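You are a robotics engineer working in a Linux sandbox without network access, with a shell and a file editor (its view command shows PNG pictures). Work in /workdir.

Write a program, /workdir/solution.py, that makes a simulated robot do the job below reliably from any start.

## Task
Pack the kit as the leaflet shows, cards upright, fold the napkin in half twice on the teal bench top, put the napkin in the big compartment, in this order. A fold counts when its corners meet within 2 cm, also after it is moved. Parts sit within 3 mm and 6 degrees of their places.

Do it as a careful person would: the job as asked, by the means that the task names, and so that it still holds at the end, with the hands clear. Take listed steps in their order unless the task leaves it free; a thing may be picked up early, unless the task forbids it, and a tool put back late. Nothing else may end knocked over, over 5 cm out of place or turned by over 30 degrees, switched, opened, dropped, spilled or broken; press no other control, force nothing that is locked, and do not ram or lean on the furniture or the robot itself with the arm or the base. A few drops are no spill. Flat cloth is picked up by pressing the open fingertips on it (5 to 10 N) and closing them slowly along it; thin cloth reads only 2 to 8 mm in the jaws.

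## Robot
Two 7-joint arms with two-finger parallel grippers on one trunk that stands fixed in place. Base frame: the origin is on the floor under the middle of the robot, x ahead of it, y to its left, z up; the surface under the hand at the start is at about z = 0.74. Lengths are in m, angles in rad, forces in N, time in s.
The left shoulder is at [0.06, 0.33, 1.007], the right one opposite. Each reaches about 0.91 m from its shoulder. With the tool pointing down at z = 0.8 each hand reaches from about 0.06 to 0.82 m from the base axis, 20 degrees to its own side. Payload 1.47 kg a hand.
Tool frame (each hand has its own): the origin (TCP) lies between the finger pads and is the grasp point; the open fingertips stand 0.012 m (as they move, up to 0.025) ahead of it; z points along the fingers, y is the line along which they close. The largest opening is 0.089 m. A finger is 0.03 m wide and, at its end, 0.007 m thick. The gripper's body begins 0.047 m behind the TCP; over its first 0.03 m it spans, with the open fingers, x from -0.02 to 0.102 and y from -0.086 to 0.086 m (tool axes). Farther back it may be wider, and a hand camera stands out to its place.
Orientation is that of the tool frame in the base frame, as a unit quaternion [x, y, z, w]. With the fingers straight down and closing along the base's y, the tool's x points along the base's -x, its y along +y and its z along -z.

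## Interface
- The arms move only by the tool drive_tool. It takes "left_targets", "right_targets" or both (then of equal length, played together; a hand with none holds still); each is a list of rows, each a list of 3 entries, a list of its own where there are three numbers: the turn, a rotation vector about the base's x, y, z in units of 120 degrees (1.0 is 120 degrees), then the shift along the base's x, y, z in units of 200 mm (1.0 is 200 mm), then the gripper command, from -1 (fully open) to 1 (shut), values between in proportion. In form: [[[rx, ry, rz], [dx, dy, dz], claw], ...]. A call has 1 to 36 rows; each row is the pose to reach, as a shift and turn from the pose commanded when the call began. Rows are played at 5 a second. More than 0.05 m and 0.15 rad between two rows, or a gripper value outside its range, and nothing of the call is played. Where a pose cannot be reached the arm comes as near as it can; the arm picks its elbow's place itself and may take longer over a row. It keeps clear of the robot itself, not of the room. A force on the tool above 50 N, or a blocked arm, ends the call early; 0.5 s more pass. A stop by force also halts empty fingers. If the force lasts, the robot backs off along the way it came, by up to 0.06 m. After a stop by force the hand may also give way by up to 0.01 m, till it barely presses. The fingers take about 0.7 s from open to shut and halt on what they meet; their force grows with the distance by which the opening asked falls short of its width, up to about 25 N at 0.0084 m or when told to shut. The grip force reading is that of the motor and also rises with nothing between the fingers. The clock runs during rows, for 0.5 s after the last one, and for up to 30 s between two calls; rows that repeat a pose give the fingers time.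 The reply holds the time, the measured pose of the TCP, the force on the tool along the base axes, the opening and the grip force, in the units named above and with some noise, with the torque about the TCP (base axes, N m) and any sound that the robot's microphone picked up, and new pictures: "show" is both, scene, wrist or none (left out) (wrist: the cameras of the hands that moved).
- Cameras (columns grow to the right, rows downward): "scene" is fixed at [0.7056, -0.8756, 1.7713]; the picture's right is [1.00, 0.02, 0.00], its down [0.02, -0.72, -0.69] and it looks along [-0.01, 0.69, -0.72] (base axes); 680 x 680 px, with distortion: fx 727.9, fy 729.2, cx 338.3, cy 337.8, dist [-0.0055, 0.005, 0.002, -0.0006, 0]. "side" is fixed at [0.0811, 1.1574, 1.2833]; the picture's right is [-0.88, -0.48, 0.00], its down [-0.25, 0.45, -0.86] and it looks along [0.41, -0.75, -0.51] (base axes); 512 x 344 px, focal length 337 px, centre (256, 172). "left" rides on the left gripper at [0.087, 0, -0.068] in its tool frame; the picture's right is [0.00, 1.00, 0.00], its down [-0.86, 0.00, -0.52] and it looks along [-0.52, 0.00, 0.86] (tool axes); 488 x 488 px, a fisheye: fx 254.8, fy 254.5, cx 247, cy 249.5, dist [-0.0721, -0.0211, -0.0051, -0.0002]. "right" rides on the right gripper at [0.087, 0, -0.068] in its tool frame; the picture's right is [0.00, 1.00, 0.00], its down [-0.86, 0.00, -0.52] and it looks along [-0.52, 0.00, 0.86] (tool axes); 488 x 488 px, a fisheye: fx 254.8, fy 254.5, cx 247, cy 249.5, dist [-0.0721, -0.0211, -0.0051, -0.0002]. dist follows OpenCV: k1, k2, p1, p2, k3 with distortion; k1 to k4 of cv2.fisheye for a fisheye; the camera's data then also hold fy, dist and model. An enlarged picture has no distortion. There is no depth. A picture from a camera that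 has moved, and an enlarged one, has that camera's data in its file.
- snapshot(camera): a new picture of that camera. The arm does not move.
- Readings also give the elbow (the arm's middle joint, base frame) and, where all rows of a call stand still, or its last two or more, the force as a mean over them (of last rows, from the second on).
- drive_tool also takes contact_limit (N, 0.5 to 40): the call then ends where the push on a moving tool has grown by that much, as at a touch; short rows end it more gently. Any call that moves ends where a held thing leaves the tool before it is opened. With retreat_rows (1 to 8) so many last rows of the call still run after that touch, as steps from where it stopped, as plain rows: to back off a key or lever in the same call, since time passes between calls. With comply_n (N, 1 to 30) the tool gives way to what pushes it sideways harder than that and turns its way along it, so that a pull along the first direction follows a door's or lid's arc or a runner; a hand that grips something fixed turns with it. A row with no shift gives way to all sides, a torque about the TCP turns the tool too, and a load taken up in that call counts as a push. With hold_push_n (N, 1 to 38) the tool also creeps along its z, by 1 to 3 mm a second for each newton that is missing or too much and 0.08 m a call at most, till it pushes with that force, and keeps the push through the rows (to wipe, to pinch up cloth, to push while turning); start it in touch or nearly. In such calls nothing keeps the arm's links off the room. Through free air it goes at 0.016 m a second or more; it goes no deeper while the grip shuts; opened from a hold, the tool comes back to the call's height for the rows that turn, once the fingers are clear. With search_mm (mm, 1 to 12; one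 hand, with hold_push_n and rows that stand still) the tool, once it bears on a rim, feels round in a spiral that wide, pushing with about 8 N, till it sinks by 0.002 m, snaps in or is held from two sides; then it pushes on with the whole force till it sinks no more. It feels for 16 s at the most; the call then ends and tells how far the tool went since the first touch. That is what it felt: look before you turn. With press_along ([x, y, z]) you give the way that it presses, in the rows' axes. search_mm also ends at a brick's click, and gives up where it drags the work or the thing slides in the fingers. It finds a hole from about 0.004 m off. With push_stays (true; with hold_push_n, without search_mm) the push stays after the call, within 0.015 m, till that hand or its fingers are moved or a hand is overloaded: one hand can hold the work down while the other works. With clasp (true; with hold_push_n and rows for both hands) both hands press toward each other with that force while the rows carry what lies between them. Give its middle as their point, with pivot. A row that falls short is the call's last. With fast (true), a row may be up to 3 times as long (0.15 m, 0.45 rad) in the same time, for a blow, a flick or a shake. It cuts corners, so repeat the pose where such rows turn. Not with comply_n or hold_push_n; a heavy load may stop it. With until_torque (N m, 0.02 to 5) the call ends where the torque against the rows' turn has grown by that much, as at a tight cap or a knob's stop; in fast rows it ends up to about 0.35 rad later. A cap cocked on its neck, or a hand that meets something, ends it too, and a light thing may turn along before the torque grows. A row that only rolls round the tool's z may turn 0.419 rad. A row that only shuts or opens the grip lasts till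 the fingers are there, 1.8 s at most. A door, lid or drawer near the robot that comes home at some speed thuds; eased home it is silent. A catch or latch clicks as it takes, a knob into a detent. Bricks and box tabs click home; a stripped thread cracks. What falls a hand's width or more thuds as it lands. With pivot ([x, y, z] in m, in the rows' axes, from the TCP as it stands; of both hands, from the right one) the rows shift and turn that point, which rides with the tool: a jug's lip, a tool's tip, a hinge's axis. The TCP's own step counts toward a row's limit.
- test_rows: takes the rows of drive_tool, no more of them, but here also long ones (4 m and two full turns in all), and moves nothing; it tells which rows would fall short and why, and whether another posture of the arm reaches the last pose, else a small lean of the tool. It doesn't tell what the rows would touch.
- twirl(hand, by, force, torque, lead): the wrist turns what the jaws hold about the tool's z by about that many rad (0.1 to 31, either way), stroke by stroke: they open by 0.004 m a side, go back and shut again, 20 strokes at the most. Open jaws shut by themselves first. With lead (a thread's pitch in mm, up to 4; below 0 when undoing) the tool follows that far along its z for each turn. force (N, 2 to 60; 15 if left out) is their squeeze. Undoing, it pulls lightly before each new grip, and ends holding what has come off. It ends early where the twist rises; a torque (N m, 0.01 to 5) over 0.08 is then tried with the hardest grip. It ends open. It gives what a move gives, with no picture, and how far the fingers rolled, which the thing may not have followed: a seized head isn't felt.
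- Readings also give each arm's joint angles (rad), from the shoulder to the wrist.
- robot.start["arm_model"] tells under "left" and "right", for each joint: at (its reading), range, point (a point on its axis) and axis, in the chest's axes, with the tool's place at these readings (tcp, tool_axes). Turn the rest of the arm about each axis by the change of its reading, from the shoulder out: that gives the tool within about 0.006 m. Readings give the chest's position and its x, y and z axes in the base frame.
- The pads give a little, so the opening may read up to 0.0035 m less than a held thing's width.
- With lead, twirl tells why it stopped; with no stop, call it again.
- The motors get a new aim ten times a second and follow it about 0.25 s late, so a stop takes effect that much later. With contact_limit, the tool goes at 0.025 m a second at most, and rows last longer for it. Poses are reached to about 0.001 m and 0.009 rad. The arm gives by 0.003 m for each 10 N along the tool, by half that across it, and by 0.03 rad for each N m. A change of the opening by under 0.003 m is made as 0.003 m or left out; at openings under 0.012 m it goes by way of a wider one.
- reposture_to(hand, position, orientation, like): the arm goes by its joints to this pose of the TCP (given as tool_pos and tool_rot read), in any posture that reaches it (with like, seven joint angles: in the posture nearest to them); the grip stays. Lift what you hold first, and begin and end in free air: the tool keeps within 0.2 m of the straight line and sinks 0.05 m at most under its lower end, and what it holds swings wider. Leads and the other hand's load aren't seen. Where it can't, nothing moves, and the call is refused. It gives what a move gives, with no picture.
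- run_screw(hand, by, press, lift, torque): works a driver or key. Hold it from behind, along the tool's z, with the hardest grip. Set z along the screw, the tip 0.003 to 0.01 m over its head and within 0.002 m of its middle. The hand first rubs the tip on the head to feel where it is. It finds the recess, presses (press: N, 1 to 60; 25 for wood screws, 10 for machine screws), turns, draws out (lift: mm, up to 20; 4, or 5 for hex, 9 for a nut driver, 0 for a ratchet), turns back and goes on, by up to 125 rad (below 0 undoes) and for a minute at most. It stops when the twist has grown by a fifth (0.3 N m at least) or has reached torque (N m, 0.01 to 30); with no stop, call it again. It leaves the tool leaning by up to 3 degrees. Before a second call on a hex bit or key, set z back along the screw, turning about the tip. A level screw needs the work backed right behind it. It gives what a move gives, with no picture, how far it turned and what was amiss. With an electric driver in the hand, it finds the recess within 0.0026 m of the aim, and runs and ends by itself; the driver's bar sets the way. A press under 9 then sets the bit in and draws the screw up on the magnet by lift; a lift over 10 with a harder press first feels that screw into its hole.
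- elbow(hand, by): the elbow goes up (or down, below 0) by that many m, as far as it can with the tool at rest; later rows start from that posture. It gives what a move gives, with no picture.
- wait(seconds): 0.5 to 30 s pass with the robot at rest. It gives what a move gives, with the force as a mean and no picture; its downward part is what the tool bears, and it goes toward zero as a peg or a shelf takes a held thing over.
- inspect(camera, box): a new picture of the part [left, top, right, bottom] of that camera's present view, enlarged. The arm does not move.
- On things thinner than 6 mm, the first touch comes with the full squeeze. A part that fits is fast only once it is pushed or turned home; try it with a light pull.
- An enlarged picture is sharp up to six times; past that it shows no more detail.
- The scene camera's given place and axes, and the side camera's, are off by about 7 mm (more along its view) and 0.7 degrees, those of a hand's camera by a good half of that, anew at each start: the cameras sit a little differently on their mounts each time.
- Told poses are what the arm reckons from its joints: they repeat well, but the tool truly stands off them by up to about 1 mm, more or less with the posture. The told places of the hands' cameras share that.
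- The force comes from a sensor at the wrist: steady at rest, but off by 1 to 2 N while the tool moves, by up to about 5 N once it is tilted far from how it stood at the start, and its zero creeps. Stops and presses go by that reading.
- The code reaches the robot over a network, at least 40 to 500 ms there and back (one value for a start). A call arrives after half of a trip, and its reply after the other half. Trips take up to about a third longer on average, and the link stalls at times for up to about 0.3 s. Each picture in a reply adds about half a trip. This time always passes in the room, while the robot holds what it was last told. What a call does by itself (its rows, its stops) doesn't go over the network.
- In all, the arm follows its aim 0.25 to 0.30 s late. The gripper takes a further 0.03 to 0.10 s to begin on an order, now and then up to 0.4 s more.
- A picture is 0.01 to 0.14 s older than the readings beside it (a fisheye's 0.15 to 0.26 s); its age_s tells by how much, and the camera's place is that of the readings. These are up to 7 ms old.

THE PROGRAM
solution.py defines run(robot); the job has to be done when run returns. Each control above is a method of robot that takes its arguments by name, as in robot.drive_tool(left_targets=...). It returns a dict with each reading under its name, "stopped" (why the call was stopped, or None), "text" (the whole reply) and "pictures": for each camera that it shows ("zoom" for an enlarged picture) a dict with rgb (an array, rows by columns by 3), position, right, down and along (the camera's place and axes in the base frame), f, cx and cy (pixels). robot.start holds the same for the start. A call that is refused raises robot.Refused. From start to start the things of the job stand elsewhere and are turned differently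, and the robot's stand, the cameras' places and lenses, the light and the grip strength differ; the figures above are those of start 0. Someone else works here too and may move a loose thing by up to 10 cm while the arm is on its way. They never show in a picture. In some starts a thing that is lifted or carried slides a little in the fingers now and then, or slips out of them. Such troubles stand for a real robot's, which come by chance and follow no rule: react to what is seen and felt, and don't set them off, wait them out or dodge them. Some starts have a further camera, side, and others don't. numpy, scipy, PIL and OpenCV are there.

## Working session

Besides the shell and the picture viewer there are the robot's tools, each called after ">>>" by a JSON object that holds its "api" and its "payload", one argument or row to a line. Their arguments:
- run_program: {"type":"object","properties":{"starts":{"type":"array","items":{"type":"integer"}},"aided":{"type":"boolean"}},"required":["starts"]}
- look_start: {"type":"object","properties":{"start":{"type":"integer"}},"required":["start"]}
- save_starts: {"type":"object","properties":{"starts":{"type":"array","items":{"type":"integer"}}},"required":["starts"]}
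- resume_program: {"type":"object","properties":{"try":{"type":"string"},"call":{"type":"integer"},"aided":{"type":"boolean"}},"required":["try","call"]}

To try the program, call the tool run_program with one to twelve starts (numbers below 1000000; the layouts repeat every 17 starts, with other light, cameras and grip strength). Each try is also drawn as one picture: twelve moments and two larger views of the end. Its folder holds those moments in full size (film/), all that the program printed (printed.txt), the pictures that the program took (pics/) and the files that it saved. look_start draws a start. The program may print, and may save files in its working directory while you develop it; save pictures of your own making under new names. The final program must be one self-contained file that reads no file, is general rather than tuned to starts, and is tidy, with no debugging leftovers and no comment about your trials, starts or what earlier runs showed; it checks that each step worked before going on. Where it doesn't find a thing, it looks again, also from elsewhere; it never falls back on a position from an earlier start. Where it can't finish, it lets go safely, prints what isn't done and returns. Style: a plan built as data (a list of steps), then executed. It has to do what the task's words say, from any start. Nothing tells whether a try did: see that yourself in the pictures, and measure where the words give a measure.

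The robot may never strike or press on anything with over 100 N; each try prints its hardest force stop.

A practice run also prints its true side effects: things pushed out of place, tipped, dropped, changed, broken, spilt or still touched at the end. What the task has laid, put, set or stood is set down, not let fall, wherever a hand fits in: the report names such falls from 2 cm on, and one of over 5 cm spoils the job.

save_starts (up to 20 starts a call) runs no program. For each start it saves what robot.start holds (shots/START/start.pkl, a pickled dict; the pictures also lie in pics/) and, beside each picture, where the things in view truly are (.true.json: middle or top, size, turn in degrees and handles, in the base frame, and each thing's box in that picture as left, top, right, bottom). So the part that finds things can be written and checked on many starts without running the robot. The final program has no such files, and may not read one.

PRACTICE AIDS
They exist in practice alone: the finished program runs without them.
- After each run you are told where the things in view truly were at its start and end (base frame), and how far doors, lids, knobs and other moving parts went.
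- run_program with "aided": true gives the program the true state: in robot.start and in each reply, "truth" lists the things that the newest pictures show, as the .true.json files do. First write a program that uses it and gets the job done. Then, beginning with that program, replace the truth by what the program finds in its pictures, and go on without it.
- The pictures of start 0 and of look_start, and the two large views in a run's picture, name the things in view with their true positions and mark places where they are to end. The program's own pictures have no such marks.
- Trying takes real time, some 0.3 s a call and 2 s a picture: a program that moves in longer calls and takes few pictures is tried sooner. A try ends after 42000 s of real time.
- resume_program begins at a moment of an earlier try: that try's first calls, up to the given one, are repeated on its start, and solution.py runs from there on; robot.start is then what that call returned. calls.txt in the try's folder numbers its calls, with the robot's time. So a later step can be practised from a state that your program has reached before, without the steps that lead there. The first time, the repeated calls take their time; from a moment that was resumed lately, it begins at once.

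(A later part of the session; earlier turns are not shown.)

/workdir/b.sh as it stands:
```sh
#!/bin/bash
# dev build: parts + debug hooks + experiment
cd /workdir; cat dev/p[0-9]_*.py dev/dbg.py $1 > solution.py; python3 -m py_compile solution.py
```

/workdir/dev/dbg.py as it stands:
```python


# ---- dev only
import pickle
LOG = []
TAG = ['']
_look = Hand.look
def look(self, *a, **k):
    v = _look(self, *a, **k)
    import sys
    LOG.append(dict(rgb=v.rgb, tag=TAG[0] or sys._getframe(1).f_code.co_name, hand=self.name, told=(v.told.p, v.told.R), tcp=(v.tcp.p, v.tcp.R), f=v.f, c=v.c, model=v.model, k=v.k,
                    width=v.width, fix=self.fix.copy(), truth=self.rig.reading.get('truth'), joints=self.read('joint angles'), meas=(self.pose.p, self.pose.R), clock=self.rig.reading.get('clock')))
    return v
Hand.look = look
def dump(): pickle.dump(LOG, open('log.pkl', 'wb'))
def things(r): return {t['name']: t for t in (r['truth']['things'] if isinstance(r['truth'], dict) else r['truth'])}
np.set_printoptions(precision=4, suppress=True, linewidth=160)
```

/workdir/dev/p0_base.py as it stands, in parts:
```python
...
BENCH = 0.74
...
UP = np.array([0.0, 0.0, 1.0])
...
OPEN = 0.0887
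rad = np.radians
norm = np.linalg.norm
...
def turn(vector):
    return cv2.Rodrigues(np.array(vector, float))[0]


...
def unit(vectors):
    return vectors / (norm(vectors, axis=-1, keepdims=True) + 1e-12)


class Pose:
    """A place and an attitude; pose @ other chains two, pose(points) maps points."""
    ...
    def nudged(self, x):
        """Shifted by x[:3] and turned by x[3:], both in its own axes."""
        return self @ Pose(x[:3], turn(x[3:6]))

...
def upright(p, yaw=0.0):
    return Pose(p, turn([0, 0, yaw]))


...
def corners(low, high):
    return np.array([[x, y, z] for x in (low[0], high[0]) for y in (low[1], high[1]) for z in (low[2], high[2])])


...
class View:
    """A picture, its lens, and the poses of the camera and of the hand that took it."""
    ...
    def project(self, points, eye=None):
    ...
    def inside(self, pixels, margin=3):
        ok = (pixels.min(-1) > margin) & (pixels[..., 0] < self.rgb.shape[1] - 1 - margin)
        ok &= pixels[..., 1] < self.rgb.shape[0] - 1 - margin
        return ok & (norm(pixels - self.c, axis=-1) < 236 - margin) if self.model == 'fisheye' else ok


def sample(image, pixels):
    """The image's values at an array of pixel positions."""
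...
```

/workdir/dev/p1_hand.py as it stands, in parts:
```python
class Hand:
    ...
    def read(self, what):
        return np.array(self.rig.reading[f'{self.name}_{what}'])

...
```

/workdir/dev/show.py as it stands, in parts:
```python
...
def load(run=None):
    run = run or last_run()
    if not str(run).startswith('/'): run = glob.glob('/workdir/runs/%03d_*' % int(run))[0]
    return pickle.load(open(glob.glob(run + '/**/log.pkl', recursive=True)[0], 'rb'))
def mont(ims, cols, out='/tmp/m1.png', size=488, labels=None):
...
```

>>> {"api": "run_program", "payload": {
  "starts": [0,1,2,3,4,5,6,7,8],
  "aided": true
}}

```text
start 0: the program ran to its end; ended at 72 s after 46 calls; force stops 0; side effects: none; picture: runs/006_start0/film.png
truly, at the start (base frame, m): gift box middle [0.646, 0.064, 0.758], turned -89.0 degrees; dill seed jar middle [0.852, -0.324, 0.773], turned 113.0 degrees; mustard seed jar middle [0.646, -0.213, 0.773], turned -30.0 degrees; chilli flake jar middle [0.744, -0.319, 0.773], turned -59.0 degrees; peppercorn jar middle [0.513, -0.295, 0.773], turned 111.0 degrees; garlic bulb middle [0.748, -0.182, 0.766], turned 120.0 degrees; salt pot middle [0.579, -0.267, 0.769], turned -10.0 degrees; vinegar bottle middle [0.74, -0.253, 0.793], turned 151.0 degrees; wooden tamper middle [0.379, -0.115, 0.785], turned -33.0 degrees; box divider middle [0.63, -0.123, 0.767], turned 0.0 degrees; gift card middle [0.8, -0.122, 0.773], turned 0.0 degrees; kit price ticket middle [0.899, -0.119, 0.769], turned -76.0 degrees; napkin middle [0.617, 0.405, 0.742], its own corners [[0.417, 0.49, 0.741], [0.532, 0.207, 0.741], [0.819, 0.317, 0.741], [0.699, 0.609, 0.741]], 93% lying open; teal bench top top [0.663, 0.19,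 0.74], turned -90.0 degrees; big compartment top [0.59, 0.063, 0.746], turned -89.0 degrees; cup tread middle [0.538, -0.71, 0.746], turned -90.0 degrees
truly, at the end (base frame, m): gift box middle [0.646, 0.064, 0.758], turned -89.0 degrees; dill seed jar middle [0.852, -0.324, 0.773], turned 113.0 degrees; mustard seed jar middle [0.646, -0.213, 0.773], turned -30.0 degrees; chilli flake jar middle [0.744, -0.319, 0.773], turned -59.0 degrees; peppercorn jar middle [0.513, -0.295, 0.773], turned 111.0 degrees; garlic bulb middle [0.748, -0.182, 0.766], turned 120.0 degrees; salt pot middle [0.579, -0.267, 0.769], turned -10.0 degrees; vinegar bottle middle [0.74, -0.253, 0.793], turned 151.0 degrees; wooden tamper middle [0.379, -0.115, 0.785], turned -33.0 degrees; box divider middle [0.63, -0.123, 0.767], turned 0.0 degrees; gift card middle [0.8, -0.122, 0.773], turned 0.0 degrees; kit price ticket middle [0.899, -0.119, 0.769], turned -76.0 degrees; napkin middle [0.617, 0.405, 0.742], its own corners [[0.417, 0.49, 0.741], [0.532, 0.207, 0.741], [0.819, 0.317, 0.741], [0.699, 0.609, 0.741]], 93% lying open; teal bench top top [0.663, 0.19, 0.74], turned -90.0 degrees; big compartment top [0.59, 0.063, 0.746], turned -89.0 degrees; cup tread middle [0.538, -0.71, 0.746], turned -90.0 degrees
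True True spare right -50 0.013107164685124517
spare right 50 0.01148284445104475

start 1: the program ran to its end; ended at 74 s after 46 calls; force stops 0; side effects: none; picture: runs/006_start1/film.png
truly, at the start (base frame, m): gift box middle [0.61, -0.001, 0.758], turned -91.0 degrees; dill seed jar middle [0.83, -0.345, 0.773], turned 126.0 degrees; mustard seed jar middle [0.333, -0.166, 0.773], turned 85.0 degrees; chilli flake jar middle [0.607, -0.228, 0.773], turned -103.0 degrees; peppercorn jar middle [0.505, -0.236, 0.773], turned 97.0 degrees; garlic bulb middle [0.425, -0.362, 0.766], turned -34.0 degrees; salt pot middle [0.545, -0.326, 0.769], turned -143.0 degrees; vinegar bottle middle [0.655, -0.311, 0.793], turned 87.0 degrees; wooden tamper middle [0.759, -0.345, 0.785], turned -44.0 degrees; box divider middle [0.639, -0.154, 0.767], turned 0.0 degrees; gift card middle [0.809, -0.154, 0.773], turned 0.0 degrees; kit price ticket middle [0.71, -0.23, 0.769], turned -117.0 degrees; napkin middle [0.607, 0.375, 0.742], its own corners [[0.41, 0.469, 0.741], [0.513, 0.181, 0.741], [0.805, 0.278, 0.741], [0.699, 0.575, 0.741]], 92% lying open; teal bench top top [0.613, 0.14, 0.74], turned -90.0 degrees; big compartment top [0.554, -0.001, 0.746], turned -91.0 degrees; cup tread middle [0.488, -0.76, 0.746], turned -90.0 degrees
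truly, at the end (base frame, m): gift box middle [0.61, -0.001, 0.758], turned -91.0 degrees; dill seed jar middle [0.83, -0.345, 0.773], turned 126.0 degrees; mustard seed jar middle [0.333, -0.166, 0.773], turned 85.0 degrees; chilli flake jar middle [0.607, -0.228, 0.773], turned -103.0 degrees; peppercorn jar middle [0.505, -0.236, 0.773], turned 97.0 degrees; garlic bulb middle [0.425, -0.362, 0.766], turned -34.0 degrees; salt pot middle [0.545, -0.326, 0.769], turned -143.0 degrees; vinegar bottle middle [0.655, -0.311, 0.793], turned 87.0 degrees; wooden tamper middle [0.759, -0.345, 0.785], turned -44.0 degrees; box divider middle [0.639, -0.154, 0.767], turned 0.0 degrees; gift card middle [0.809, -0.154, 0.773], turned 0.0 degrees; kit price ticket middle [0.71, -0.23, 0.769], turned -117.0 degrees; napkin middle [0.607, 0.375, 0.742], its own corners [[0.41, 0.469, 0.741], [0.513, 0.181, 0.741], [0.805, 0.278, 0.741], [0.699, 0.575, 0.741]], 92% lying open; teal bench top top [0.613, 0.14, 0.74], turned -90.0 degrees; big compartment top [0.554, -0.001, 0.746], turned -91.0 degrees; cup tread middle [0.488, -0.76, 0.746], turned -90.0 degrees
True True

start 2: the program ran to its end; ended at 68 s after 46 calls; force stops 0; side effects: none; picture: runs/006_start2/film.png
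truly, at the start (base frame, m): gift box middle [0.568, 0.052, 0.758], turned -92.0 degrees; dill seed jar middle [0.302, -0.126, 0.773], turned 165.0 degrees; mustard seed jar middle [0.623, -0.242, 0.773], turned 55.0 degrees; chilli flake jar middle [0.612, -0.331, 0.773], turned 174.0 degrees; peppercorn jar middle [0.555, -0.254, 0.773], turned 91.0 degrees; garlic bulb middle [0.38, -0.127, 0.766], turned 72.0 degrees; salt pot middle [0.54, -0.163, 0.769], turned -179.0 degrees; vinegar bottle middle [0.884, -0.171, 0.793], turned -49.0 degrees; wooden tamper middle [0.702, -0.194, 0.785], turned 160.0 degrees; box divider middle [0.595, -0.109, 0.767], turned -1.0 degrees; gift card middle [0.765, -0.112, 0.773], turned -1.0 degrees; kit price ticket middle [0.794, -0.246, 0.769], turned -89.0 degrees; napkin middle [0.586, 0.447, 0.742], its own corners [[0.391, 0.543, 0.741], [0.49, 0.254, 0.741], [0.783, 0.348, 0.741], [0.679, 0.645, 0.741]], 93% lying open; teal bench top top [0.613, 0.19, 0.74], turned -90.0 degrees; big compartment top [0.512, 0.054, 0.746], turned -92.0 degrees; cup tread middle [0.488, -0.71, 0.746], turned -90.0 degrees
truly, at the end (base frame, m): gift box middle [0.568, 0.052, 0.758], turned -92.0 degrees; dill seed jar middle [0.302, -0.126, 0.773], turned 165.0 degrees; mustard seed jar middle [0.623, -0.242, 0.773], turned 55.0 degrees; chilli flake jar middle [0.612, -0.331, 0.773], turned 174.0 degrees; peppercorn jar middle [0.555, -0.254, 0.773], turned 91.0 degrees; garlic bulb middle [0.38, -0.127, 0.766], turned 72.0 degrees; salt pot middle [0.54, -0.163, 0.769], turned -179.0 degrees; vinegar bottle middle [0.884, -0.171, 0.793], turned -49.0 degrees; wooden tamper middle [0.702, -0.194, 0.785], turned 160.0 degrees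; box divider middle [0.595, -0.109, 0.767], turned -1.0 degrees; gift card middle [0.765, -0.112, 0.773], turned -1.0 degrees; kit price ticket middle [0.794, -0.246, 0.769], turned -89.0 degrees; napkin middle [0.586, 0.447, 0.742], its own corners [[0.391, 0.543, 0.741], [0.49, 0.254, 0.741], [0.783, 0.348, 0.741], [0.679, 0.645, 0.741]], 93% lying open; teal bench top top [0.613, 0.19, 0.74], turned -90.0 degrees; big compartment top [0.512, 0.054, 0.746], turned -92.0 degrees; cup tread middle [0.488, -0.71, 0.746], turned -90.0 degrees
True True

start 3: the program ran to its end; ended at 78 s after 46 calls; force stops 0; side effects: none; picture: runs/006_start3/film.png
truly, at the start (base frame, m): gift box middle [0.51, -0.079, 0.758], turned -89.0 degrees; dill seed jar middle [0.599, -0.325, 0.773], turned 15.0 degrees; mustard seed jar middle [0.759, -0.476, 0.773], turned -62.0 degrees; chilli flake jar middle [0.596, -0.38, 0.773], turned 160.0 degrees; peppercorn jar middle [0.459, -0.283, 0.773], turned -54.0 degrees; garlic bulb middle [0.688, -0.356, 0.766], turned -167.0 degrees; salt pot middle [0.444, -0.487, 0.769], turned 60.0 degrees; vinegar bottle middle [0.577, -0.496, 0.793], turned 111.0 degrees; wooden tamper middle [0.905, -0.324, 0.785], turned 159.0 degrees; box divider middle [0.629, -0.26, 0.767], turned 1.0 degrees; gift card middle [0.799, -0.258, 0.773], turned 1.0 degrees; kit price ticket middle [0.759, -0.338, 0.769], turned -105.0 degrees; napkin middle [0.637, 0.262, 0.742], its own corners [[0.471, 0.403, 0.741], [0.497, 0.098, 0.741], [0.803, 0.117, 0.741], [0.777, 0.431, 0.741]], 93% lying open; teal bench top top [0.613, 0.04, 0.74], turned -90.0 degrees; big compartment top [0.454, -0.081, 0.746], turned -89.0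 degrees; divider rack middle [0.684, -0.26, 0.748], turned 1.0 degrees
truly, at the end (base frame, m): gift box middle [0.51, -0.079, 0.758], turned -89.0 degrees; dill seed jar middle [0.599, -0.325, 0.773], turned 15.0 degrees; mustard seed jar middle [0.759, -0.476, 0.773], turned -62.0 degrees; chilli flake jar middle [0.596, -0.38, 0.773], turned 160.0 degrees; peppercorn jar middle [0.459, -0.283, 0.773], turned -54.0 degrees; garlic bulb middle [0.688, -0.356, 0.766], turned -167.0 degrees; salt pot middle [0.444, -0.487, 0.769], turned 60.0 degrees; vinegar bottle middle [0.577, -0.496, 0.793], turned 111.0 degrees; wooden tamper middle [0.905, -0.324, 0.785], turned 159.0 degrees; box divider middle [0.629, -0.26, 0.767], turned 1.0 degrees; gift card middle [0.799, -0.258, 0.773], turned 1.0 degrees; kit price ticket middle [0.759, -0.338, 0.769], turned -105.0 degrees; napkin middle [0.637, 0.262, 0.742], its own corners [[0.471, 0.403, 0.741], [0.497, 0.098, 0.741], [0.803, 0.117, 0.741], [0.777, 0.431, 0.741]], 93% lying open; teal bench top top [0.613, 0.04, 0.74], turned -90.0 degrees; big compartment top [0.454, -0.081, 0.746], turned -89.0 degrees
True True

start 4: the program ran to its end; ended at 76 s after 46 calls; force stops 0; side effects: none; picture: runs/006_start4/film.png
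truly, at the start (base frame, m): gift box middle [0.631, -0.161, 0.758], turned -90.0 degrees; dill seed jar middle [0.597, -0.43, 0.773], turned 55.0 degrees; mustard seed jar middle [0.303, -0.295, 0.773], turned -2.0 degrees; chilli flake jar middle [0.916, -0.206, 0.773], turned -141.0 degrees; peppercorn jar middle [0.402, -0.322, 0.773], turned 72.0 degrees; garlic bulb middle [0.419, -0.427, 0.766], turned -168.0 degrees; salt pot middle [0.703, -0.442, 0.769], turned 52.0 degrees; vinegar bottle middle [0.656, -0.549, 0.793], turned -92.0 degrees; wooden tamper middle [0.495, -0.56, 0.785], turned 176.0 degrees; box divider middle [0.576, -0.321, 0.767], turned 1.0 degrees; gift card middle [0.746, -0.319, 0.773], turned 1.0 degrees; kit price ticket middle [0.822, -0.39, 0.769], turned -72.0 degrees; napkin middle [0.563, 0.199, 0.742], its own corners [[0.405, 0.349, 0.741], [0.414, 0.043, 0.741], [0.721, 0.045, 0.741], [0.712, 0.36, 0.741]], 92% lying open; teal bench top top [0.613, -0.01, 0.74], turned -90.0 degrees; big compartment top [0.575, -0.161, 0.746], turned -90.0 degrees; divider rack middle [0.631, -0.321, 0.748], turned 1.0 degrees
truly, at the end (base frame, m): gift box middle [0.631, -0.161, 0.758], turned -90.0 degrees; dill seed jar middle [0.597, -0.43, 0.773], turned 55.0 degrees; mustard seed jar middle [0.303, -0.295, 0.773], turned -2.0 degrees; chilli flake jar middle [0.916, -0.206, 0.773], turned -141.0 degrees; peppercorn jar middle [0.402, -0.322, 0.773], turned 72.0 degrees; garlic bulb middle [0.419, -0.427, 0.766], turned -168.0 degrees; salt pot middle [0.703, -0.442, 0.769], turned 52.0 degrees; vinegar bottle middle [0.656, -0.549, 0.793], turned -92.0 degrees; wooden tamper middle [0.495, -0.56, 0.785], turned 176.0 degrees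; box divider middle [0.576, -0.321, 0.767], turned 1.0 degrees; gift card middle [0.746, -0.319, 0.773], turned 1.0 degrees; kit price ticket middle [0.822, -0.39, 0.769], turned -72.0 degrees; napkin middle [0.563, 0.199, 0.742], its own corners [[0.405, 0.349, 0.741], [0.414, 0.043, 0.741], [0.721, 0.045, 0.741], [0.712, 0.36, 0.741]], 92% lying open; teal bench top top [0.613, -0.01, 0.74], turned -90.0 degrees; big compartment top [0.575, -0.161, 0.746], turned -90.0 degrees; divider rack middle [0.631, -0.321, 0.748], turned 1.0 degrees
True True spare left -50 -0.03790029543303275
left out of reach: row 8 (row 8: the arm is stretched; short by 0.012 m and 0.105 rad)
spare left 50 -0.03606647500814186
left out of reach: row 4 (row 4: the arm is stretched; short by 0.003 m and 0.052 rad)

start 5: the program ran to its end; ended at 74 s after 46 calls; force stops 0; side effects: none; picture: runs/006_start5/film.png
truly, at the start (base frame, m): gift box middle [0.574, -0.039, 0.758], turned -84.0 degrees; dill seed jar middle [0.405, -0.261, 0.773], turned 38.0 degrees; mustard seed jar middle [0.468, -0.295, 0.773], turned 16.0 degrees; chilli flake jar middle [0.883, -0.318, 0.773], turned -31.0 degrees; peppercorn jar middle [0.678, -0.428, 0.773], turned 133.0 degrees; garlic bulb middle [0.609, -0.289, 0.766], turned -140.0 degrees; salt pot middle [0.714, -0.364, 0.769], turned -67.0 degrees; vinegar bottle middle [0.514, -0.371, 0.793], turned 132.0 degrees; wooden tamper middle [0.534, -0.297, 0.785], turned -97.0 degrees; box divider middle [0.569, -0.213, 0.767], turned 2.0 degrees; gift card middle [0.739, -0.208, 0.773], turned 2.0 degrees; kit price ticket middle [0.818, -0.291, 0.769], turned -69.0 degrees; napkin middle [0.607, 0.343, 0.742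], its own corners [[0.428, 0.467, 0.741], [0.483, 0.167, 0.741], [0.787, 0.216, 0.741], [0.729, 0.525, 0.741]], 92% lying open; teal bench top top [0.613, 0.09, 0.74], turned -90.0 degrees; big compartment top [0.518, -0.044, 0.746], turned -84.0 degrees; divider rack middle [0.624, -0.212, 0.748], turned 2.0 degrees
truly, at the end (base frame, m): gift box middle [0.574, -0.039, 0.758], turned -84.0 degrees; dill seed jar middle [0.405, -0.261, 0.773], turned 38.0 degrees; mustard seed jar middle [0.468, -0.295, 0.773], turned 16.0 degrees; chilli flake jar middle [0.883, -0.318, 0.773], turned -31.0 degrees; peppercorn jar middle [0.678, -0.428, 0.773], turned 133.0 degrees; garlic bulb middle [0.609, -0.289, 0.766], turned -140.0 degrees; salt pot middle [0.714, -0.364, 0.769], turned -67.0 degrees; vinegar bottle middle [0.514, -0.371, 0.793], turned 132.0 degrees; wooden tamper middle [0.534, -0.297, 0.785], turned -97.0 degrees; box divider middle [0.569, -0.213, 0.767], turned 2.0 degrees; gift card middle [0.739, -0.208, 0.773], turned 2.0 degrees; kit price ticket middle [0.818, -0.291, 0.769], turned -69.0 degrees; napkin middle [0.607, 0.343, 0.742], its own corners [[0.428, 0.467, 0.741], [0.483, 0.167, 0.741], [0.787, 0.216, 0.741], [0.729, 0.525, 0.741]], 92% lying open; teal bench top top [0.613, 0.09, 0.74], turned -90.0 degrees; big compartment top [0.518, -0.044, 0.746], turned -84.0 degrees; divider rack middle [0.624, -0.212, 0.748], turned 2.0 degrees
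True True

start 6: the program ran to its end; ended at 86 s after 46 calls; force stops 0; side effects: none; picture: runs/006_start6/film.png
truly, at the start (base frame, m): gift box middle [0.583, -0.058, 0.758], turned -88.0 degrees; dill seed jar middle [0.415, -0.346, 0.773], turned 85.0 degrees; mustard seed jar middle [0.558, -0.281, 0.773], turned 135.0 degrees; chilli flake jar middle [0.852, -0.201, 0.773], turned -104.0 degrees; peppercorn jar middle [0.643, -0.349, 0.773], turned 100.0 degrees; garlic bulb middle [0.716, -0.377, 0.766], turned 59.0 degrees; salt pot middle [0.292, -0.299, 0.769], turned -120.0 degrees; vinegar bottle middle [0.54, -0.346, 0.793], turned -172.0 degrees; wooden tamper middle [0.341, -0.135, 0.785], turned 136.0 degrees; box divider middle [0.584, -0.217, 0.767], turned 0.0 degrees; gift card middle [0.754, -0.216, 0.773], turned 0.0 degrees; kit price ticket middle [0.841, -0.297, 0.769], turned -97.0 degrees; napkin middle [0.631, 0.345, 0.742], its own corners [[0.456, 0.475, 0.741], [0.501, 0.172, 0.741], [0.806, 0.211, 0.741], [0.759, 0.523, 0.741]], 92% lying open; teal bench top top [0.613, 0.09, 0.74], turned -90.0 degrees; big compartment top [0.527, -0.06, 0.746], turned -88.0 degrees; divider rack middle [0.639, -0.217, 0.748], turned 0.0 degrees
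truly, at the end (base frame, m): gift box middle [0.583, -0.058, 0.758], turned -88.0 degrees; dill seed jar middle [0.415, -0.346, 0.773], turned 85.0 degrees; mustard seed jar middle [0.558, -0.281, 0.773], turned 135.0 degrees; chilli flake jar middle [0.852, -0.201, 0.773], turned -104.0 degrees; peppercorn jar middle [0.643, -0.349, 0.773], turned 100.0 degrees; garlic bulb middle [0.716, -0.377, 0.766], turned 59.0 degrees; salt pot middle [0.292, -0.299, 0.769], turned -120.0 degrees; vinegar bottle middle [0.54, -0.346, 0.793], turned -172.0 degrees; wooden tamper middle [0.341, -0.135, 0.785], turned 136.0 degrees; box divider middle [0.584, -0.217, 0.767], turned 0.0 degrees; gift card middle [0.754, -0.216, 0.773], turned 0.0 degrees; kit price ticket middle [0.841, -0.297, 0.769], turned -97.0 degrees; napkin middle [0.631, 0.345, 0.742], its own corners [[0.456, 0.475, 0.741], [0.501, 0.172, 0.741], [0.806, 0.211, 0.741], [0.759, 0.523, 0.741]], 92% lying open; teal bench top top [0.613, 0.09, 0.74], turned -90.0 degrees; big compartment top [0.527, -0.06, 0.746], turned -88.0 degrees; divider rack middle [0.639, -0.217, 0.748], turned 0.0 degrees
True True

start 7: the program ran to its end; ended at 75 s after 46 calls; force stops 0; side effects: none; picture: runs/006_start7/film.png
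truly, at the start (base frame, m): gift box middle [0.615, -0.036, 0.758], turned -93.0 degrees; dill seed jar middle [0.425, -0.27, 0.773], turned 75.0 degrees; mustard seed jar middle [0.622, -0.28, 0.773], turned -47.0 degrees; chilli flake jar middle [0.569, -0.386, 0.773], turned -154.0 degrees; peppercorn jar middle [0.343, -0.272, 0.773], turned -38.0 degrees; garlic bulb middle [0.344, -0.366, 0.766], turned 99.0 degrees; salt pot middle [0.73, -0.449, 0.769], turned -83.0 degrees; vinegar bottle middle [0.682, -0.278, 0.793], turned -2.0 degrees; wooden tamper middle [0.843, -0.338, 0.785], turned 63.0 degrees; box divider middle [0.632, -0.208, 0.767], turned -4.0 degrees; gift card middle [0.802, -0.219, 0.773], turned -4.0 degrees; kit price ticket middle [0.739, -0.362, 0.769], turned -92.0 degrees; napkin middle [0.626, 0.312, 0.742], its own corners [[0.454, 0.445, 0.741], [0.493, 0.142, 0.741], [0.799, 0.175, 0.741], [0.758, 0.488, 0.741]], 93% lying open; teal bench top top [0.613, 0.09, 0.74], turned -90.0 degrees; big compartment top [0.559, -0.033, 0.746], turned -93.0 degrees; cup tread middle [0.488, -0.81, 0.746], turned -90.0 degrees
truly, at the end (base frame, m): gift box middle [0.615, -0.036, 0.758], turned -93.0 degrees; dill seed jar middle [0.425, -0.27, 0.773], turned 75.0 degrees; mustard seed jar middle [0.622, -0.28, 0.773], turned -47.0 degrees; chilli flake jar middle [0.569, -0.386, 0.773], turned -154.0 degrees; peppercorn jar middle [0.343, -0.272, 0.773], turned -38.0 degrees; garlic bulb middle [0.344, -0.366, 0.766], turned 99.0 degrees; salt pot middle [0.73, -0.449, 0.769], turned -83.0 degrees; vinegar bottle middle [0.682, -0.278, 0.793], turned -2.0 degrees; wooden tamper middle [0.843, -0.338, 0.785], turned 63.0 degrees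; box divider middle [0.632, -0.208, 0.767], turned -4.0 degrees; gift card middle [0.802, -0.219, 0.773], turned -4.0 degrees; kit price ticket middle [0.739, -0.362, 0.769], turned -92.0 degrees; napkin middle [0.626, 0.312, 0.742], its own corners [[0.454, 0.445, 0.741], [0.493, 0.142, 0.741], [0.799, 0.175, 0.741], [0.758, 0.488, 0.741]], 93% lying open; teal bench top top [0.613, 0.09, 0.74], turned -90.0 degrees; big compartment top [0.559, -0.033, 0.746], turned -93.0 degrees
True True

start 8: the program ran to its end; ended at 70 s after 46 calls; force stops 0; side effects: none; picture: runs/006_start8/film.png
truly, at the start (base frame, m): gift box middle [0.64, -0.07, 0.758], turned -89.0 degrees; dill seed jar middle [0.586, -0.343, 0.773], turned -137.0 degrees; mustard seed jar middle [0.695, -0.336, 0.773], turned -77.0 degrees; chilli flake jar middle [0.517, -0.428, 0.773], turned 149.0 degrees; peppercorn jar middle [0.58, -0.509, 0.773], turned 19.0 degrees; garlic bulb middle [0.849, -0.426, 0.766], turned -35.0 degrees; salt pot middle [0.871, -0.324, 0.769], turned -84.0 degrees; vinegar bottle middle [0.4, -0.348, 0.793], turned -82.0 degrees; wooden tamper middle [0.448, -0.475, 0.785], turned 58.0 degrees; box divider middle [0.522, -0.263, 0.767], turned -5.0 degrees; gift card middle [0.691, -0.277, 0.773], turned -5.0 degrees; kit price ticket middle [0.741, -0.407, 0.769], turned -68.0 degrees; napkin middle [0.591, 0.266, 0.742], its own corners [[0.431, 0.414, 0.741], [0.444, 0.108, 0.741], [0.751, 0.115, 0.741], [0.738, 0.429, 0.741]], 93% lying open; teal bench top top [0.613, 0.04, 0.74], turned -90.0 degrees; big compartment top [0.584, -0.071, 0.746], turned -89.0 degrees; divider rack middle [0.577, -0.268, 0.748], turned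 -5.0 degrees
truly, at the end (base frame, m): gift box middle [0.64, -0.07, 0.758], turned -89.0 degrees; dill seed jar middle [0.586, -0.343, 0.773], turned -137.0 degrees; mustard seed jar middle [0.695, -0.336, 0.773], turned -77.0 degrees; chilli flake jar middle [0.517, -0.428, 0.773], turned 149.0 degrees; peppercorn jar middle [0.58, -0.509, 0.773], turned 19.0 degrees; garlic bulb middle [0.849, -0.426, 0.766], turned -35.0 degrees; salt pot middle [0.871, -0.324, 0.769], turned -84.0 degrees; vinegar bottle middle [0.4, -0.348, 0.793], turned -82.0 degrees; wooden tamper middle [0.448, -0.475, 0.785], turned 58.0 degrees; box divider middle [0.522, -0.263, 0.767], turned -5.0 degrees; gift card middle [0.691, -0.277, 0.773], turned -5.0 degrees; kit price ticket middle [0.741, -0.407, 0.769], turned -68.0 degrees; napkin middle [0.591, 0.266, 0.742], its own corners [[0.431, 0.414, 0.741], [0.444, 0.108, 0.741], [0.751, 0.115, 0.741], [0.738, 0.429, 0.741]], 93% lying open; teal bench top top [0.613, 0.04, 0.74], turned -90.0 degrees; big compartment top [0.584, -0.071, 0.746], turned -89.0 degrees; divider rack middle [0.577, -0.268, 0.748], turned -5.0 degrees
True True spare left -50 0.01147892531715522
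spare left 50 0.01321823306529657
```

```bash
cd /workdir
python3 - <<'E'
import sys; sys.path.insert(0,'dev')
from show import *
ims=[];lab=[]
for s in range(9):
    L=load('/workdir/runs/006_start%d'%s); ims.append([l for l in L if l['tag']=='leaflet'][0]['rgb'][60:420,100:460]); lab.append(s)
L=load('/workdir/runs/006_start2')
for i in (0,6,7,8,9,17): ims.append(L[i]['rgb']); lab.append(L[i]['tag'])
mont(ims,5,size=380,labels=lab)
E
```

```text
(no output)
```

View /tmp/m1.png

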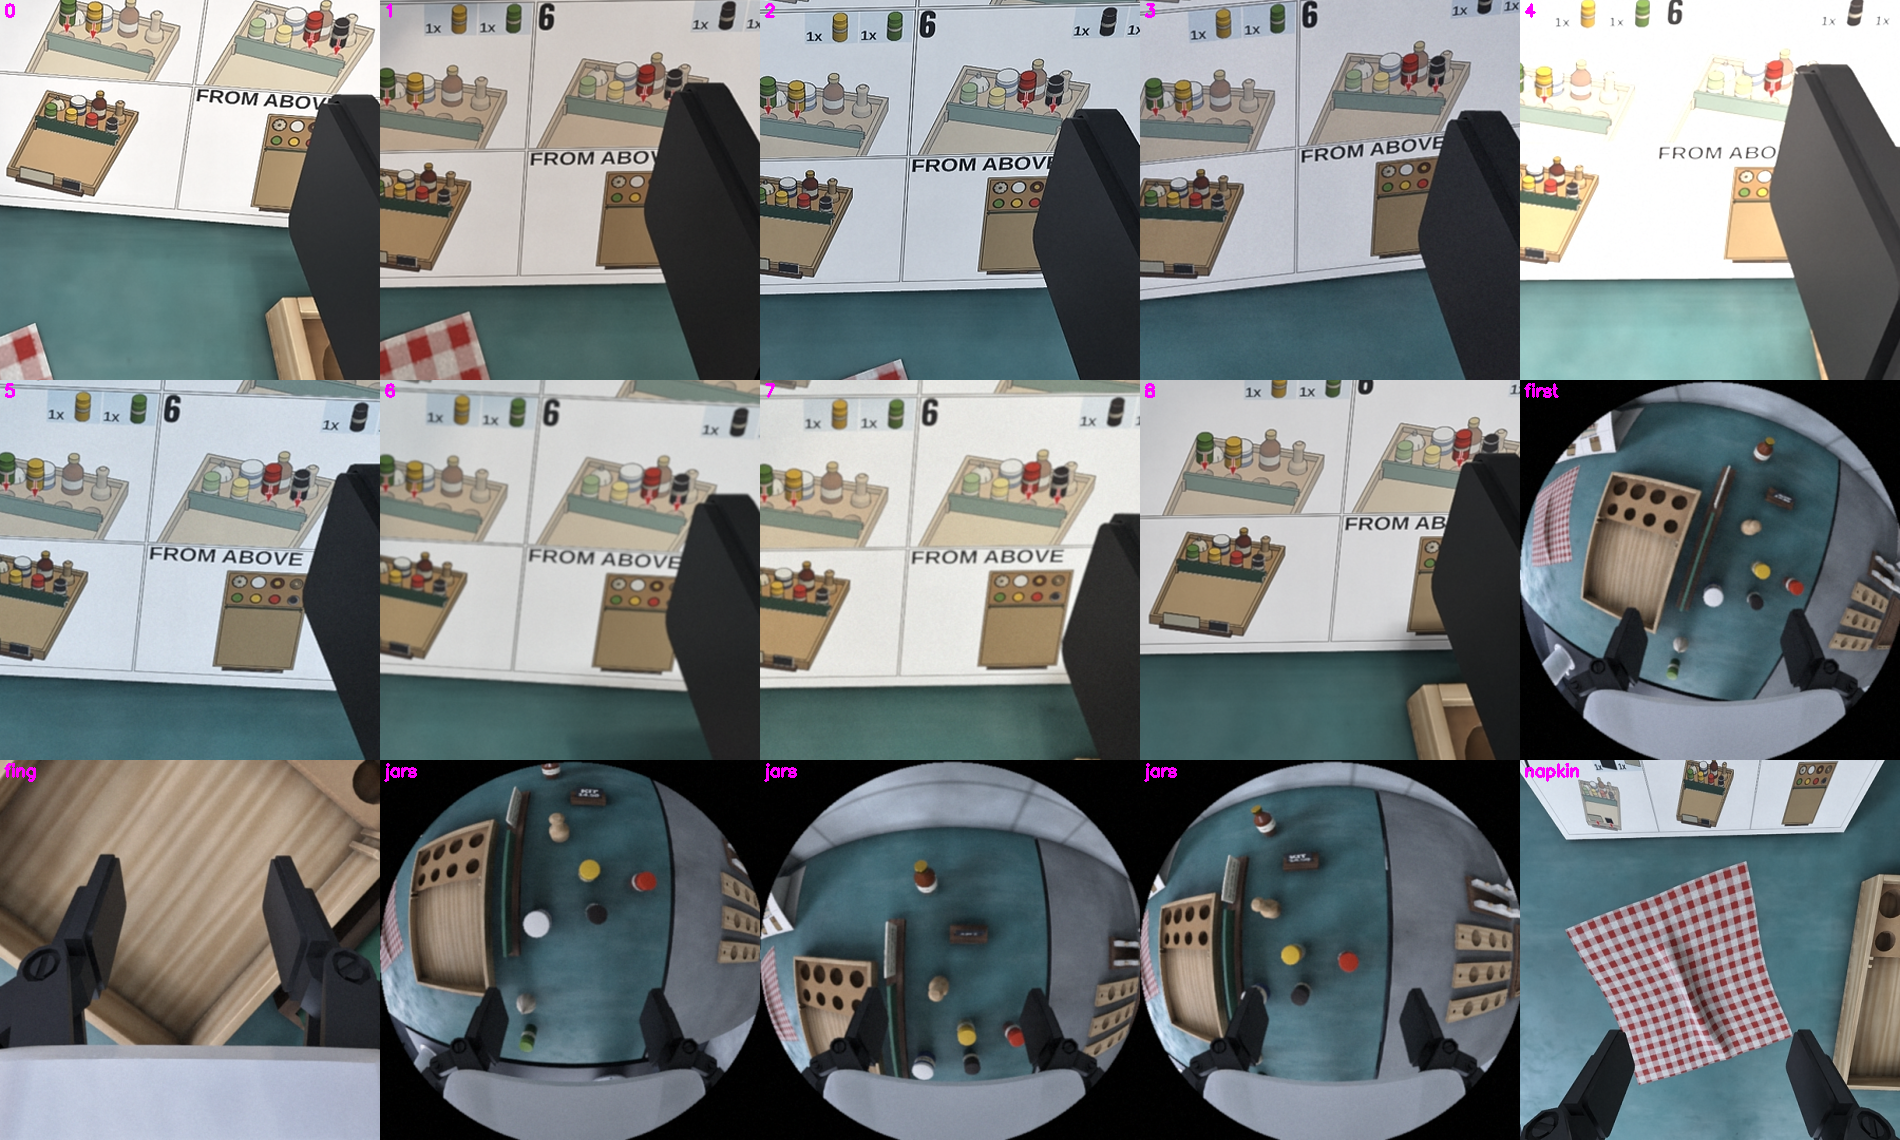

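```bash
cd /workdir
cat > dev/p2_edges.py <<'E'


# ---------------------------------------------------------------- fitting outlines to pictures

def edge(a, b, outward, sign=0, step=0.004):
    """Rows of point, tangent, outward direction and sign (+1: brighter outward, 0: either)."""
    a, b = np.array(a, float), np.array(b, float)
    count = max(2, int(norm(b - a) / step))
    points = a + (b - a) * ((np.arange(count) + 0.5) / count)[:, None]
    return np.hstack([points, np.tile([*unit(b - a), *outward, sign], (count, 1))])


def ring(centre, radius, sign=0, count=28):
    angles = (np.arange(count) + 0.3) * 2 * np.pi / count
    out = np.stack([np.cos(angles), np.sin(angles), 0 * angles], 1)
    return np.hstack([centre + radius * out, np.cross(UP, out), out, np.full((count, 1), sign)])


def gripper_mask(view):
    """The pixels that the hand's own fingers and body may cover."""
    half = view.width / 2
    tip = fingertip(view.width) + 0.0015
    lumps = [corners([-0.04, -0.05, -0.09], [0.022, 0.05, -0.042])]
    for side in (-1, 1):
        lumps += [corners([-0.0165, half - 0.001, tip - 0.04], [0.0165, half + 0.0075, tip]) * [1, side, 1],
                  corners([-0.012, half, tip - 0.05], [0.012, half + 0.014, tip - 0.018]) * [1, side, 1],
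                  corners([-0.02, half - 0.002, -0.06], [0.02, half + 0.03, tip - 0.036]) * [1, side, 1]]
    return cover(view, [view.tcp(lump) for lump in lumps])


def fingertip(width):
    """How far the fingertips stand ahead of the TCP."""
    return np.interp(width, [0, 0.02, 0.045, 0.06, 0.075, OPEN], [0.023, 0.0235, 0.0222, 0.020, 0.0165, 0.012])


def cover(view, lumps, mask=None):
    """Marks the pixels covered by convex lumps, each given by its corners."""
    mask = np.zeros(view.rgb.shape[:2], np.uint8) if mask is None else mask
    for lump in lumps:
        lump = np.vstack([lump, (lump + np.roll(lump, 1, 0)) / 2, (lump + np.roll(lump, 2, 0)) / 2])
        ahead = (lump - view.eye.p) @ view.eye.R[:, 2] > 0.01
        if ahead.sum() > 2:
            pixels = np.clip(view.project(lump[ahead]), -4000, 4000)
            cv2.fillConvexPoly(mask, cv2.convexHull(pixels.round().astype(np.int32)), 1)
    return mask


def across(view, rows, eye, mask):
    """The rows of an outline that can be seen, with their pixels, normals and pixels per metre."""
    pixels = view.project(rows[:, :3], eye)
    along = unit(view.project(rows[:, :3] + 1e-4 * rows[:, 3:6], eye) - pixels)
    normals = along[:, ::-1] * [-1, 1]
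    outward = ((view.project(rows[:, :3] + 1e-4 * rows[:, 6:9], eye) - pixels) * normals).sum(1)
    normals *= np.where(outward < 0, -1, 1)[:, None]
    seen = view.inside(pixels, 5) & (sample(mask, pixels) == 0) & ((rows[:, :3] - eye.p) @ eye.R[:, 2] > 0.02)
    scale = view.f[0] / np.median(norm(rows[:, :3] - eye.p, axis=1)) if len(rows) else 1.0
    return rows[seen], pixels[seen], normals[seen], scale


def contrast(change, signs):
    """The strength of an edge from the change of colour over it."""
    either = norm(change, axis=-1) / np.sqrt(3)
    return np.where(signs == 0, either, signs * change.mean(-1))


def trace(view, rows, eye, mask, reach):
    """Looks for the picture's edge within reach (m) of each point of the outline."""
    rows, pixels, normals, scale = across(view, rows, eye, mask)
    reach = max(reach * scale, 2.5)
    step = max(0.5, reach / 16)
    image = cv2.GaussianBlur(view.rgb.astype(np.float32), (0, 0), max(0.7, step))
    offsets = np.arange(-int(reach / step) - 2, int(reach / step) + 3) * step
    line = pixels[:, None] + normals[:, None] * offsets[:, None]
    sideways = 1.5 * normals[:, None, ::-1] * [-1, 1]
    colours = sum(sample(image, line + k * sideways) for k in (-1, 0, 1)) / 3
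    change = (colours[:, 3:] - colours[:, :-3]) * 120 / (colours[:, 3:] + colours[:, :-3] + 60).mean(-1, keepdims=True)
    strength = contrast(change, rows[:, 9:10])
    offsets = (offsets[3:] + offsets[:-3]) / 2
    peaks = strength[:, 1:-1] * (strength[:, 1:-1] >= np.maximum(strength[:, :-2], strength[:, 2:]))
    best = (np.sqrt(np.maximum(peaks, 0)) * np.exp(-(offsets[1:-1] / reach) ** 2)).argmax(1) + 1
    a, b, c = (strength[np.arange(len(best)), best + k] for k in (-1, 0, 1))
    shift = offsets[best] + step * np.clip((a - c) / np.minimum(2 * (a - 2 * b + c), -1e-6), -1, 1)
    weight = np.clip((b - 2.5) / 5, 0, 1) * (b >= np.maximum(a, c))
    return rows[:, :3], pixels + normals * shift[:, None], normals, weight, scale


def fit(terms, spread, reaches, start=None):
    """Finds the small changes x that lay outlines onto the edges in pictures.

    A term is (view, mask, outline, eye): eye(x) is the camera's pose in the outline's frame, and
    outline(eye) the rows to look for. spread tells how far each entry of x may be from zero.
    Returns x, the share of the outlines that was met, and how many points were in view.
    """
    spread = np.array(spread, float)
    x = np.zeros(len(spread)) if start is None else np.array(start, float)
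    for reach in reaches:
        marks = [trace(view, outline(eye(x)), eye(x), mask, reach) for view, mask, outline, eye in terms]
        weights = np.concatenate([mark[3] for mark in marks])
        scales = np.concatenate([np.full(len(mark[3]), mark[4]) for mark in marks])
        if len(weights) < 8:
            return x, 0.0, len(weights)

        def misses(x):
            return np.concatenate([((view.project(mark[0], eye(x)) - mark[1]) * mark[2]).sum(1)
                                   for (view, _, _, eye), mark in zip(terms, marks)])

        miss = misses(x)
        J = np.stack([(misses(x + 1e-5 * e) - miss) / 1e-5 for e in np.eye(len(x))], 1)
        change = np.zeros(len(x))
        for softness in (1, 0.5, 0.25, 0.25):
            w = weights / (1 + ((miss + J @ change) / np.maximum(0.6, softness * reach * scales)) ** 2) ** 2
            change = -np.linalg.solve(J.T @ (J * w[:, None]) + np.diag(spread ** -2), J.T @ (w * miss) + x / spread ** 2)
        x = x + change
    met = (weights > 0.2) & (abs(miss + J @ change) < np.maximum(1.0, 0.0005 * scales))
    return x, met.mean(), len(met)


# ---------------------------------------------------------------- colours

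def tones(view):
    """Each pixel's redness, blueness and brightness in logarithms, relative to the bench top."""
    logs = np.log(cv2.GaussianBlur(view.rgb.astype(np.float32), (0, 0), 0.7) + 10)
    tone = np.dstack([logs[..., 0] - logs[..., 1], logs[..., 2] - logs[..., 1], logs.mean(2)])
    spots = tone[::4, ::4].reshape(-1, 3)
    teal = spots[(spots[:, 0] < -0.2) & (spots[:, 1] > -0.22)]
    return tone - (np.median(teal, 0) if len(teal) > 50 else np.median(spots, 0))


def likeness(tone, colour):
    """From 0 to 1, how well the tones agree with a colour given as ranges."""
    low, high = np.array(colour).T
    return np.exp(-((np.maximum(0, np.maximum(low - tone, tone - high)) / [0.07, 0.07, 0.14]) ** 2).sum(-1))


class Chart:
    """What several views show over a part of the bench, as maps at chosen heights."""

    def __init__(self, views, low, high, cell=0.003):
        self.cell = cell
        xs, ys = (np.arange(low[k], high[k], cell) for k in (0, 1))
        self.grid = np.stack([*np.meshgrid(xs, ys, indexing='ij'), np.full((len(xs), len(ys)), BENCH)], -1)
        self.views = [(view, tones(view), gripper_mask(view)) for view in views]
        self.layers = {}

    def layer(self, height, colour):
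        """How much the views agree that each cell at this height has the colour."""
        if height not in self.layers:
            self.layers[height] = []
            for view, tone, mask in self.views:
                pixels = view.project(self.grid + height * UP)
                seen = view.inside(pixels) & (sample(mask, pixels) == 0)
                self.layers[height].append((sample(tone, pixels), seen))
        votes = sum(likeness(tone, colour) * seen for tone, seen in self.layers[height])
        count = sum(seen for _, seen in self.layers[height])
        return ((votes / np.maximum(count, 1.15)) ** 2).astype(np.float32)

    def stencil(self, size, yaw):
        """Averages over a disc (one size) or rectangle (two), less a band round it."""
        reach = int((norm(size) / 2 + 0.02) / self.cell)
        spots = np.stack(np.meshgrid(*[np.arange(-reach, reach + 1) * self.cell] * 2, indexing='ij'), -1)
        if len(size) == 1:
            beyond = norm(spots, axis=-1) - size[0] / 2
        else:
            beyond = (abs(spots @ turn([0, 0, yaw])[:2, :2]) - np.array(size) / 2).max(-1)
        inner = np.clip(0.5 - beyond / self.cell, 0, 1)
        band = (beyond > 0.003) & (beyond < 0.013)
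        return (inner / inner.sum() - band / band.sum()).astype(np.float32)

    def guesses(self, patches, count, allowed=None):
        """The likeliest poses of a thing with these patches (height, colour, size), with their scores."""
        yaws = [0.0] if len(patches[0][2]) == 1 else rad(np.arange(-90, 90, 3))
        maps = [self.layer(height, colour) for height, colour, _ in patches]
        scores = np.array([sum(cv2.filter2D(layer, -1, self.stencil(patch[2], yaw), borderType=cv2.BORDER_CONSTANT)
                               for layer, patch in zip(maps, patches)) / len(maps) for yaw in yaws])
        best = scores.max(0) * (1 if allowed is None else allowed)
        found = []
        for _ in range(count):
            cell = np.unravel_index(best.argmax(), best.shape)
            found.append((upright(self.grid[cell], yaws[scores[:, cell[0], cell[1]].argmax()]), float(best[cell])))
            best[norm(self.grid - self.grid[cell], axis=-1) < 0.02] = -1
        return found
E
cat > dev/lib.py <<'E'
import sys, glob, pickle, time, json
sys.path.insert(0, '/workdir/dev')
from show import *
for _f in sorted(glob.glob('/workdir/dev/p[0-9]_*.py')): exec(compile(open(_f).read(), _f, 'exec'))
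np.set_printoptions(precision=2, suppress=True, linewidth=170)
def mkview(l, fix=None):
    R = l['told'][1]
    v = View(dict(rgb=l['rgb'], position=l['told'][0], right=R[:, 0], down=R[:, 1], along=R[:, 2], f=l['f'][0], fy=l['f'][1], cx=l['c'][0] + .5, cy=l['c'][1] + .5, model=l['model'], dist=l['k']), None, Pose(*l['tcp']), l['width'])
    v.eye = v.told.nudged(l['fix'] if fix is None else fix); v.l = l
    return v
def truth(start, cam='scene'):
    T = {}
    for f in glob.glob(f'/workdir/shots/{start % 17}/pics/*.true.json'):
        T.update({t['name']: t for t in json.load(open(f))['things']})
    return T
def tbox(T): return upright([*T['gift box']['centre'][:2], BENCH], rad(T['gift box']['yaw'] + 90))
def draw(view, rows, eye, mask=None, reach=0.001, k=2):
    im = cv2.resize(view.rgb, None, fx=k, fy=k, interpolation=cv2.INTER_CUBIC)
    mask = np.zeros(view.rgb.shape[:2], np.uint8) if mask is None else mask
    m = cv2.resize(mask, None, fx=k, fy=k); im[(m > 0) & (cv2.erode(m, np.ones((3, 3))) == 0)] = (0, 255, 255)
    P, px, n, w, sc = trace(view, rows, eye, mask, reach)
    for p in view.project(P, eye): cv2.circle(im, tuple(np.round((p + .5) * k - .5).astype(int)), 2, (0, 255, 0), -1)
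    for p in px[w > 0.2]: cv2.circle(im, tuple(np.round((p + .5) * k - .5).astype(int)), 1, (255, 0, 0), -1)
    return im
E
cat > /tmp/a.py <<'E'
exec(open('/workdir/dev/lib.py').read())
# colour statistics at true places
S={}
def add(n,v,tone,mask,P):
    px=v.project(P); ok=v.inside(px)&(sample(mask,px)==0)
    if ok.all(): S.setdefault(n,[]).append(np.median(sample(tone,px),0))
for s in range(9):
    L=load('/workdir/runs/006_start%d'%s); T=truth(s)
    for l in L:
        if l['tag'] not in('jars','first') or l['hand']!='right': continue
        v=mkview(l); tone=tones(v); mask=gripper_mask(v)
        disc=lambda r: np.array([[0,0,0],[r,0,0],[-r,0,0],[0,r,0],[0,-r,0]])
        for n,z,r in (('dill seed jar',.064,.005),('mustard seed jar',.064,.005),('chilli flake jar',.064,.005),('peppercorn jar',.064,.005),('salt pot',.056,.008),('garlic bulb',.02,.007),('wooden tamper',.025,.005),('vinegar bottle',.102,.002),('vinegar bottle',.072,.009),('box divider',.04,.001),('gift card',.052,.0),('kit price ticket',.045,0)):
            add(n+str(z),v,tone,mask,disc(r)+[*T[n]['centre'][:2],BENCH+z])
        t=T['kit price ticket']; add('stand',v,tone,mask,upright([*t['centre'][:2],BENCH+.016],rad(t['yaw']))([[i,j,0] for i in(-.02,0,.02) for j in(-.01,.01)]))
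        b=tbox(T)
        for u in (-.12,-.05,.02,.116):
            for w in (-.07,.07): add('box',v,tone,mask,b(disc(.005)+[u,w,.01]))
        for x in (.3,.45,.6,.75,.9):
            for dy in (-.2,-.3,-.38): add('bench',v,tone,mask,disc(.04)+[x,b.p[1]+dy,BENCH])
        add('grey',v,tone,mask,disc(.02)+[.4,T['teal bench top']['top'][1]-.65,BENCH])
for n,a in S.items():
    a=np.array(a); print('%-24s'%n,len(a),*[np.percentile(a[:,k],[3,15,50,85,97]) for k in range(3)])
E
python3 /tmp/a.py
```

```text
dill seed jar0.064       23 [0.01 0.02 0.05 0.09 0.2 ] [-0.73 -0.68 -0.62 -0.51 -0.29] [0.02 0.05 0.13 0.3  0.6 ]
mustard seed jar0.064    26 [0.41 0.43 0.48 0.49 0.51] [-1.02 -0.98 -0.93 -0.78 -0.44] [0.3  0.35 0.43 0.51 0.67]
chilli flake jar0.064    29 [1.17 1.2  1.28 1.34 1.35] [-0.37 -0.35 -0.27 -0.23 -0.2 ] [-0.21 -0.17 -0.12 -0.01  0.1 ]
peppercorn jar0.064      23 [0.33 0.33 0.35 0.37 0.38] [-0.04 -0.03 -0.02 -0.01 -0.  ] [-0.75 -0.72 -0.62 -0.37  0.21]
salt pot0.056            23 [0.25 0.27 0.29 0.31 0.32] [-0.03 -0.02  0.    0.01  0.02] [0.77 0.81 0.88 0.94 0.95]
garlic bulb0.02          28 [0.31 0.31 0.34 0.35 0.36] [-0.13 -0.12 -0.09 -0.07 -0.06] [0.11 0.22 0.55 0.8  0.85]
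wooden tamper0.025       25 [0.41 0.43 0.45 0.46 0.47] [-0.28 -0.27 -0.25 -0.21 -0.2 ] [-0.21 -0.11  0.33  0.58  0.66]
vinegar bottle0.102      26 [0.41 0.48 0.52 0.54 0.56] [-0.85 -0.82 -0.8  -0.75 -0.67] [-0.55 -0.33 -0.2   0.1   0.24]
vinegar bottle0.072      27 [0.5  0.54 0.66 0.79 0.83] [-0.71 -0.54 -0.34 -0.17 -0.11] [-0.76 -0.56 -0.31 -0.17  0.04]
box divider0.04          33 [-0.13 -0.08 -0.02  0.03  0.09] [-0.21 -0.2  -0.17 -0.15 -0.13] [-0.91 -0.9  -0.62 -0.07  0.05]
gift card0.052           36 [0.25 0.28 0.29 0.31 0.34] [-0.14 -0.13 -0.11 -0.06 -0.04] [-0.    0.02  0.17  0.63  0.75]
kit price ticket0.045    35 [0.23 0.25 0.29 0.31 0.36] [-0.07 -0.02 -0.    0.02  0.03] [-0.66 -0.4   0.01  0.4   0.57]
stand                    35 [0.34 0.38 0.45 0.51 0.53] [-0.19 -0.16 -0.12 -0.08 -0.06] [-0.74 -0.58 -0.41 -0.3  -0.18]
box                      229 [0.4  0.42 0.45 0.5  0.53] [-0.29 -0.28 -0.24 -0.2  -0.18] [-0.03  0.24  0.43  0.53  0.61]
bench                    360 [-0.06 -0.03  0.02  0.08  0.29] [-0.12 -0.02 -0.01  0.01  0.02] [-0.51 -0.23 -0.01  0.16  0.33]
grey                     9 [0.21 0.22 0.24 0.26 0.26] [-0.01 -0.    0.01  0.03  0.03] [0.26 0.32 0.41 0.42 0.43]
```

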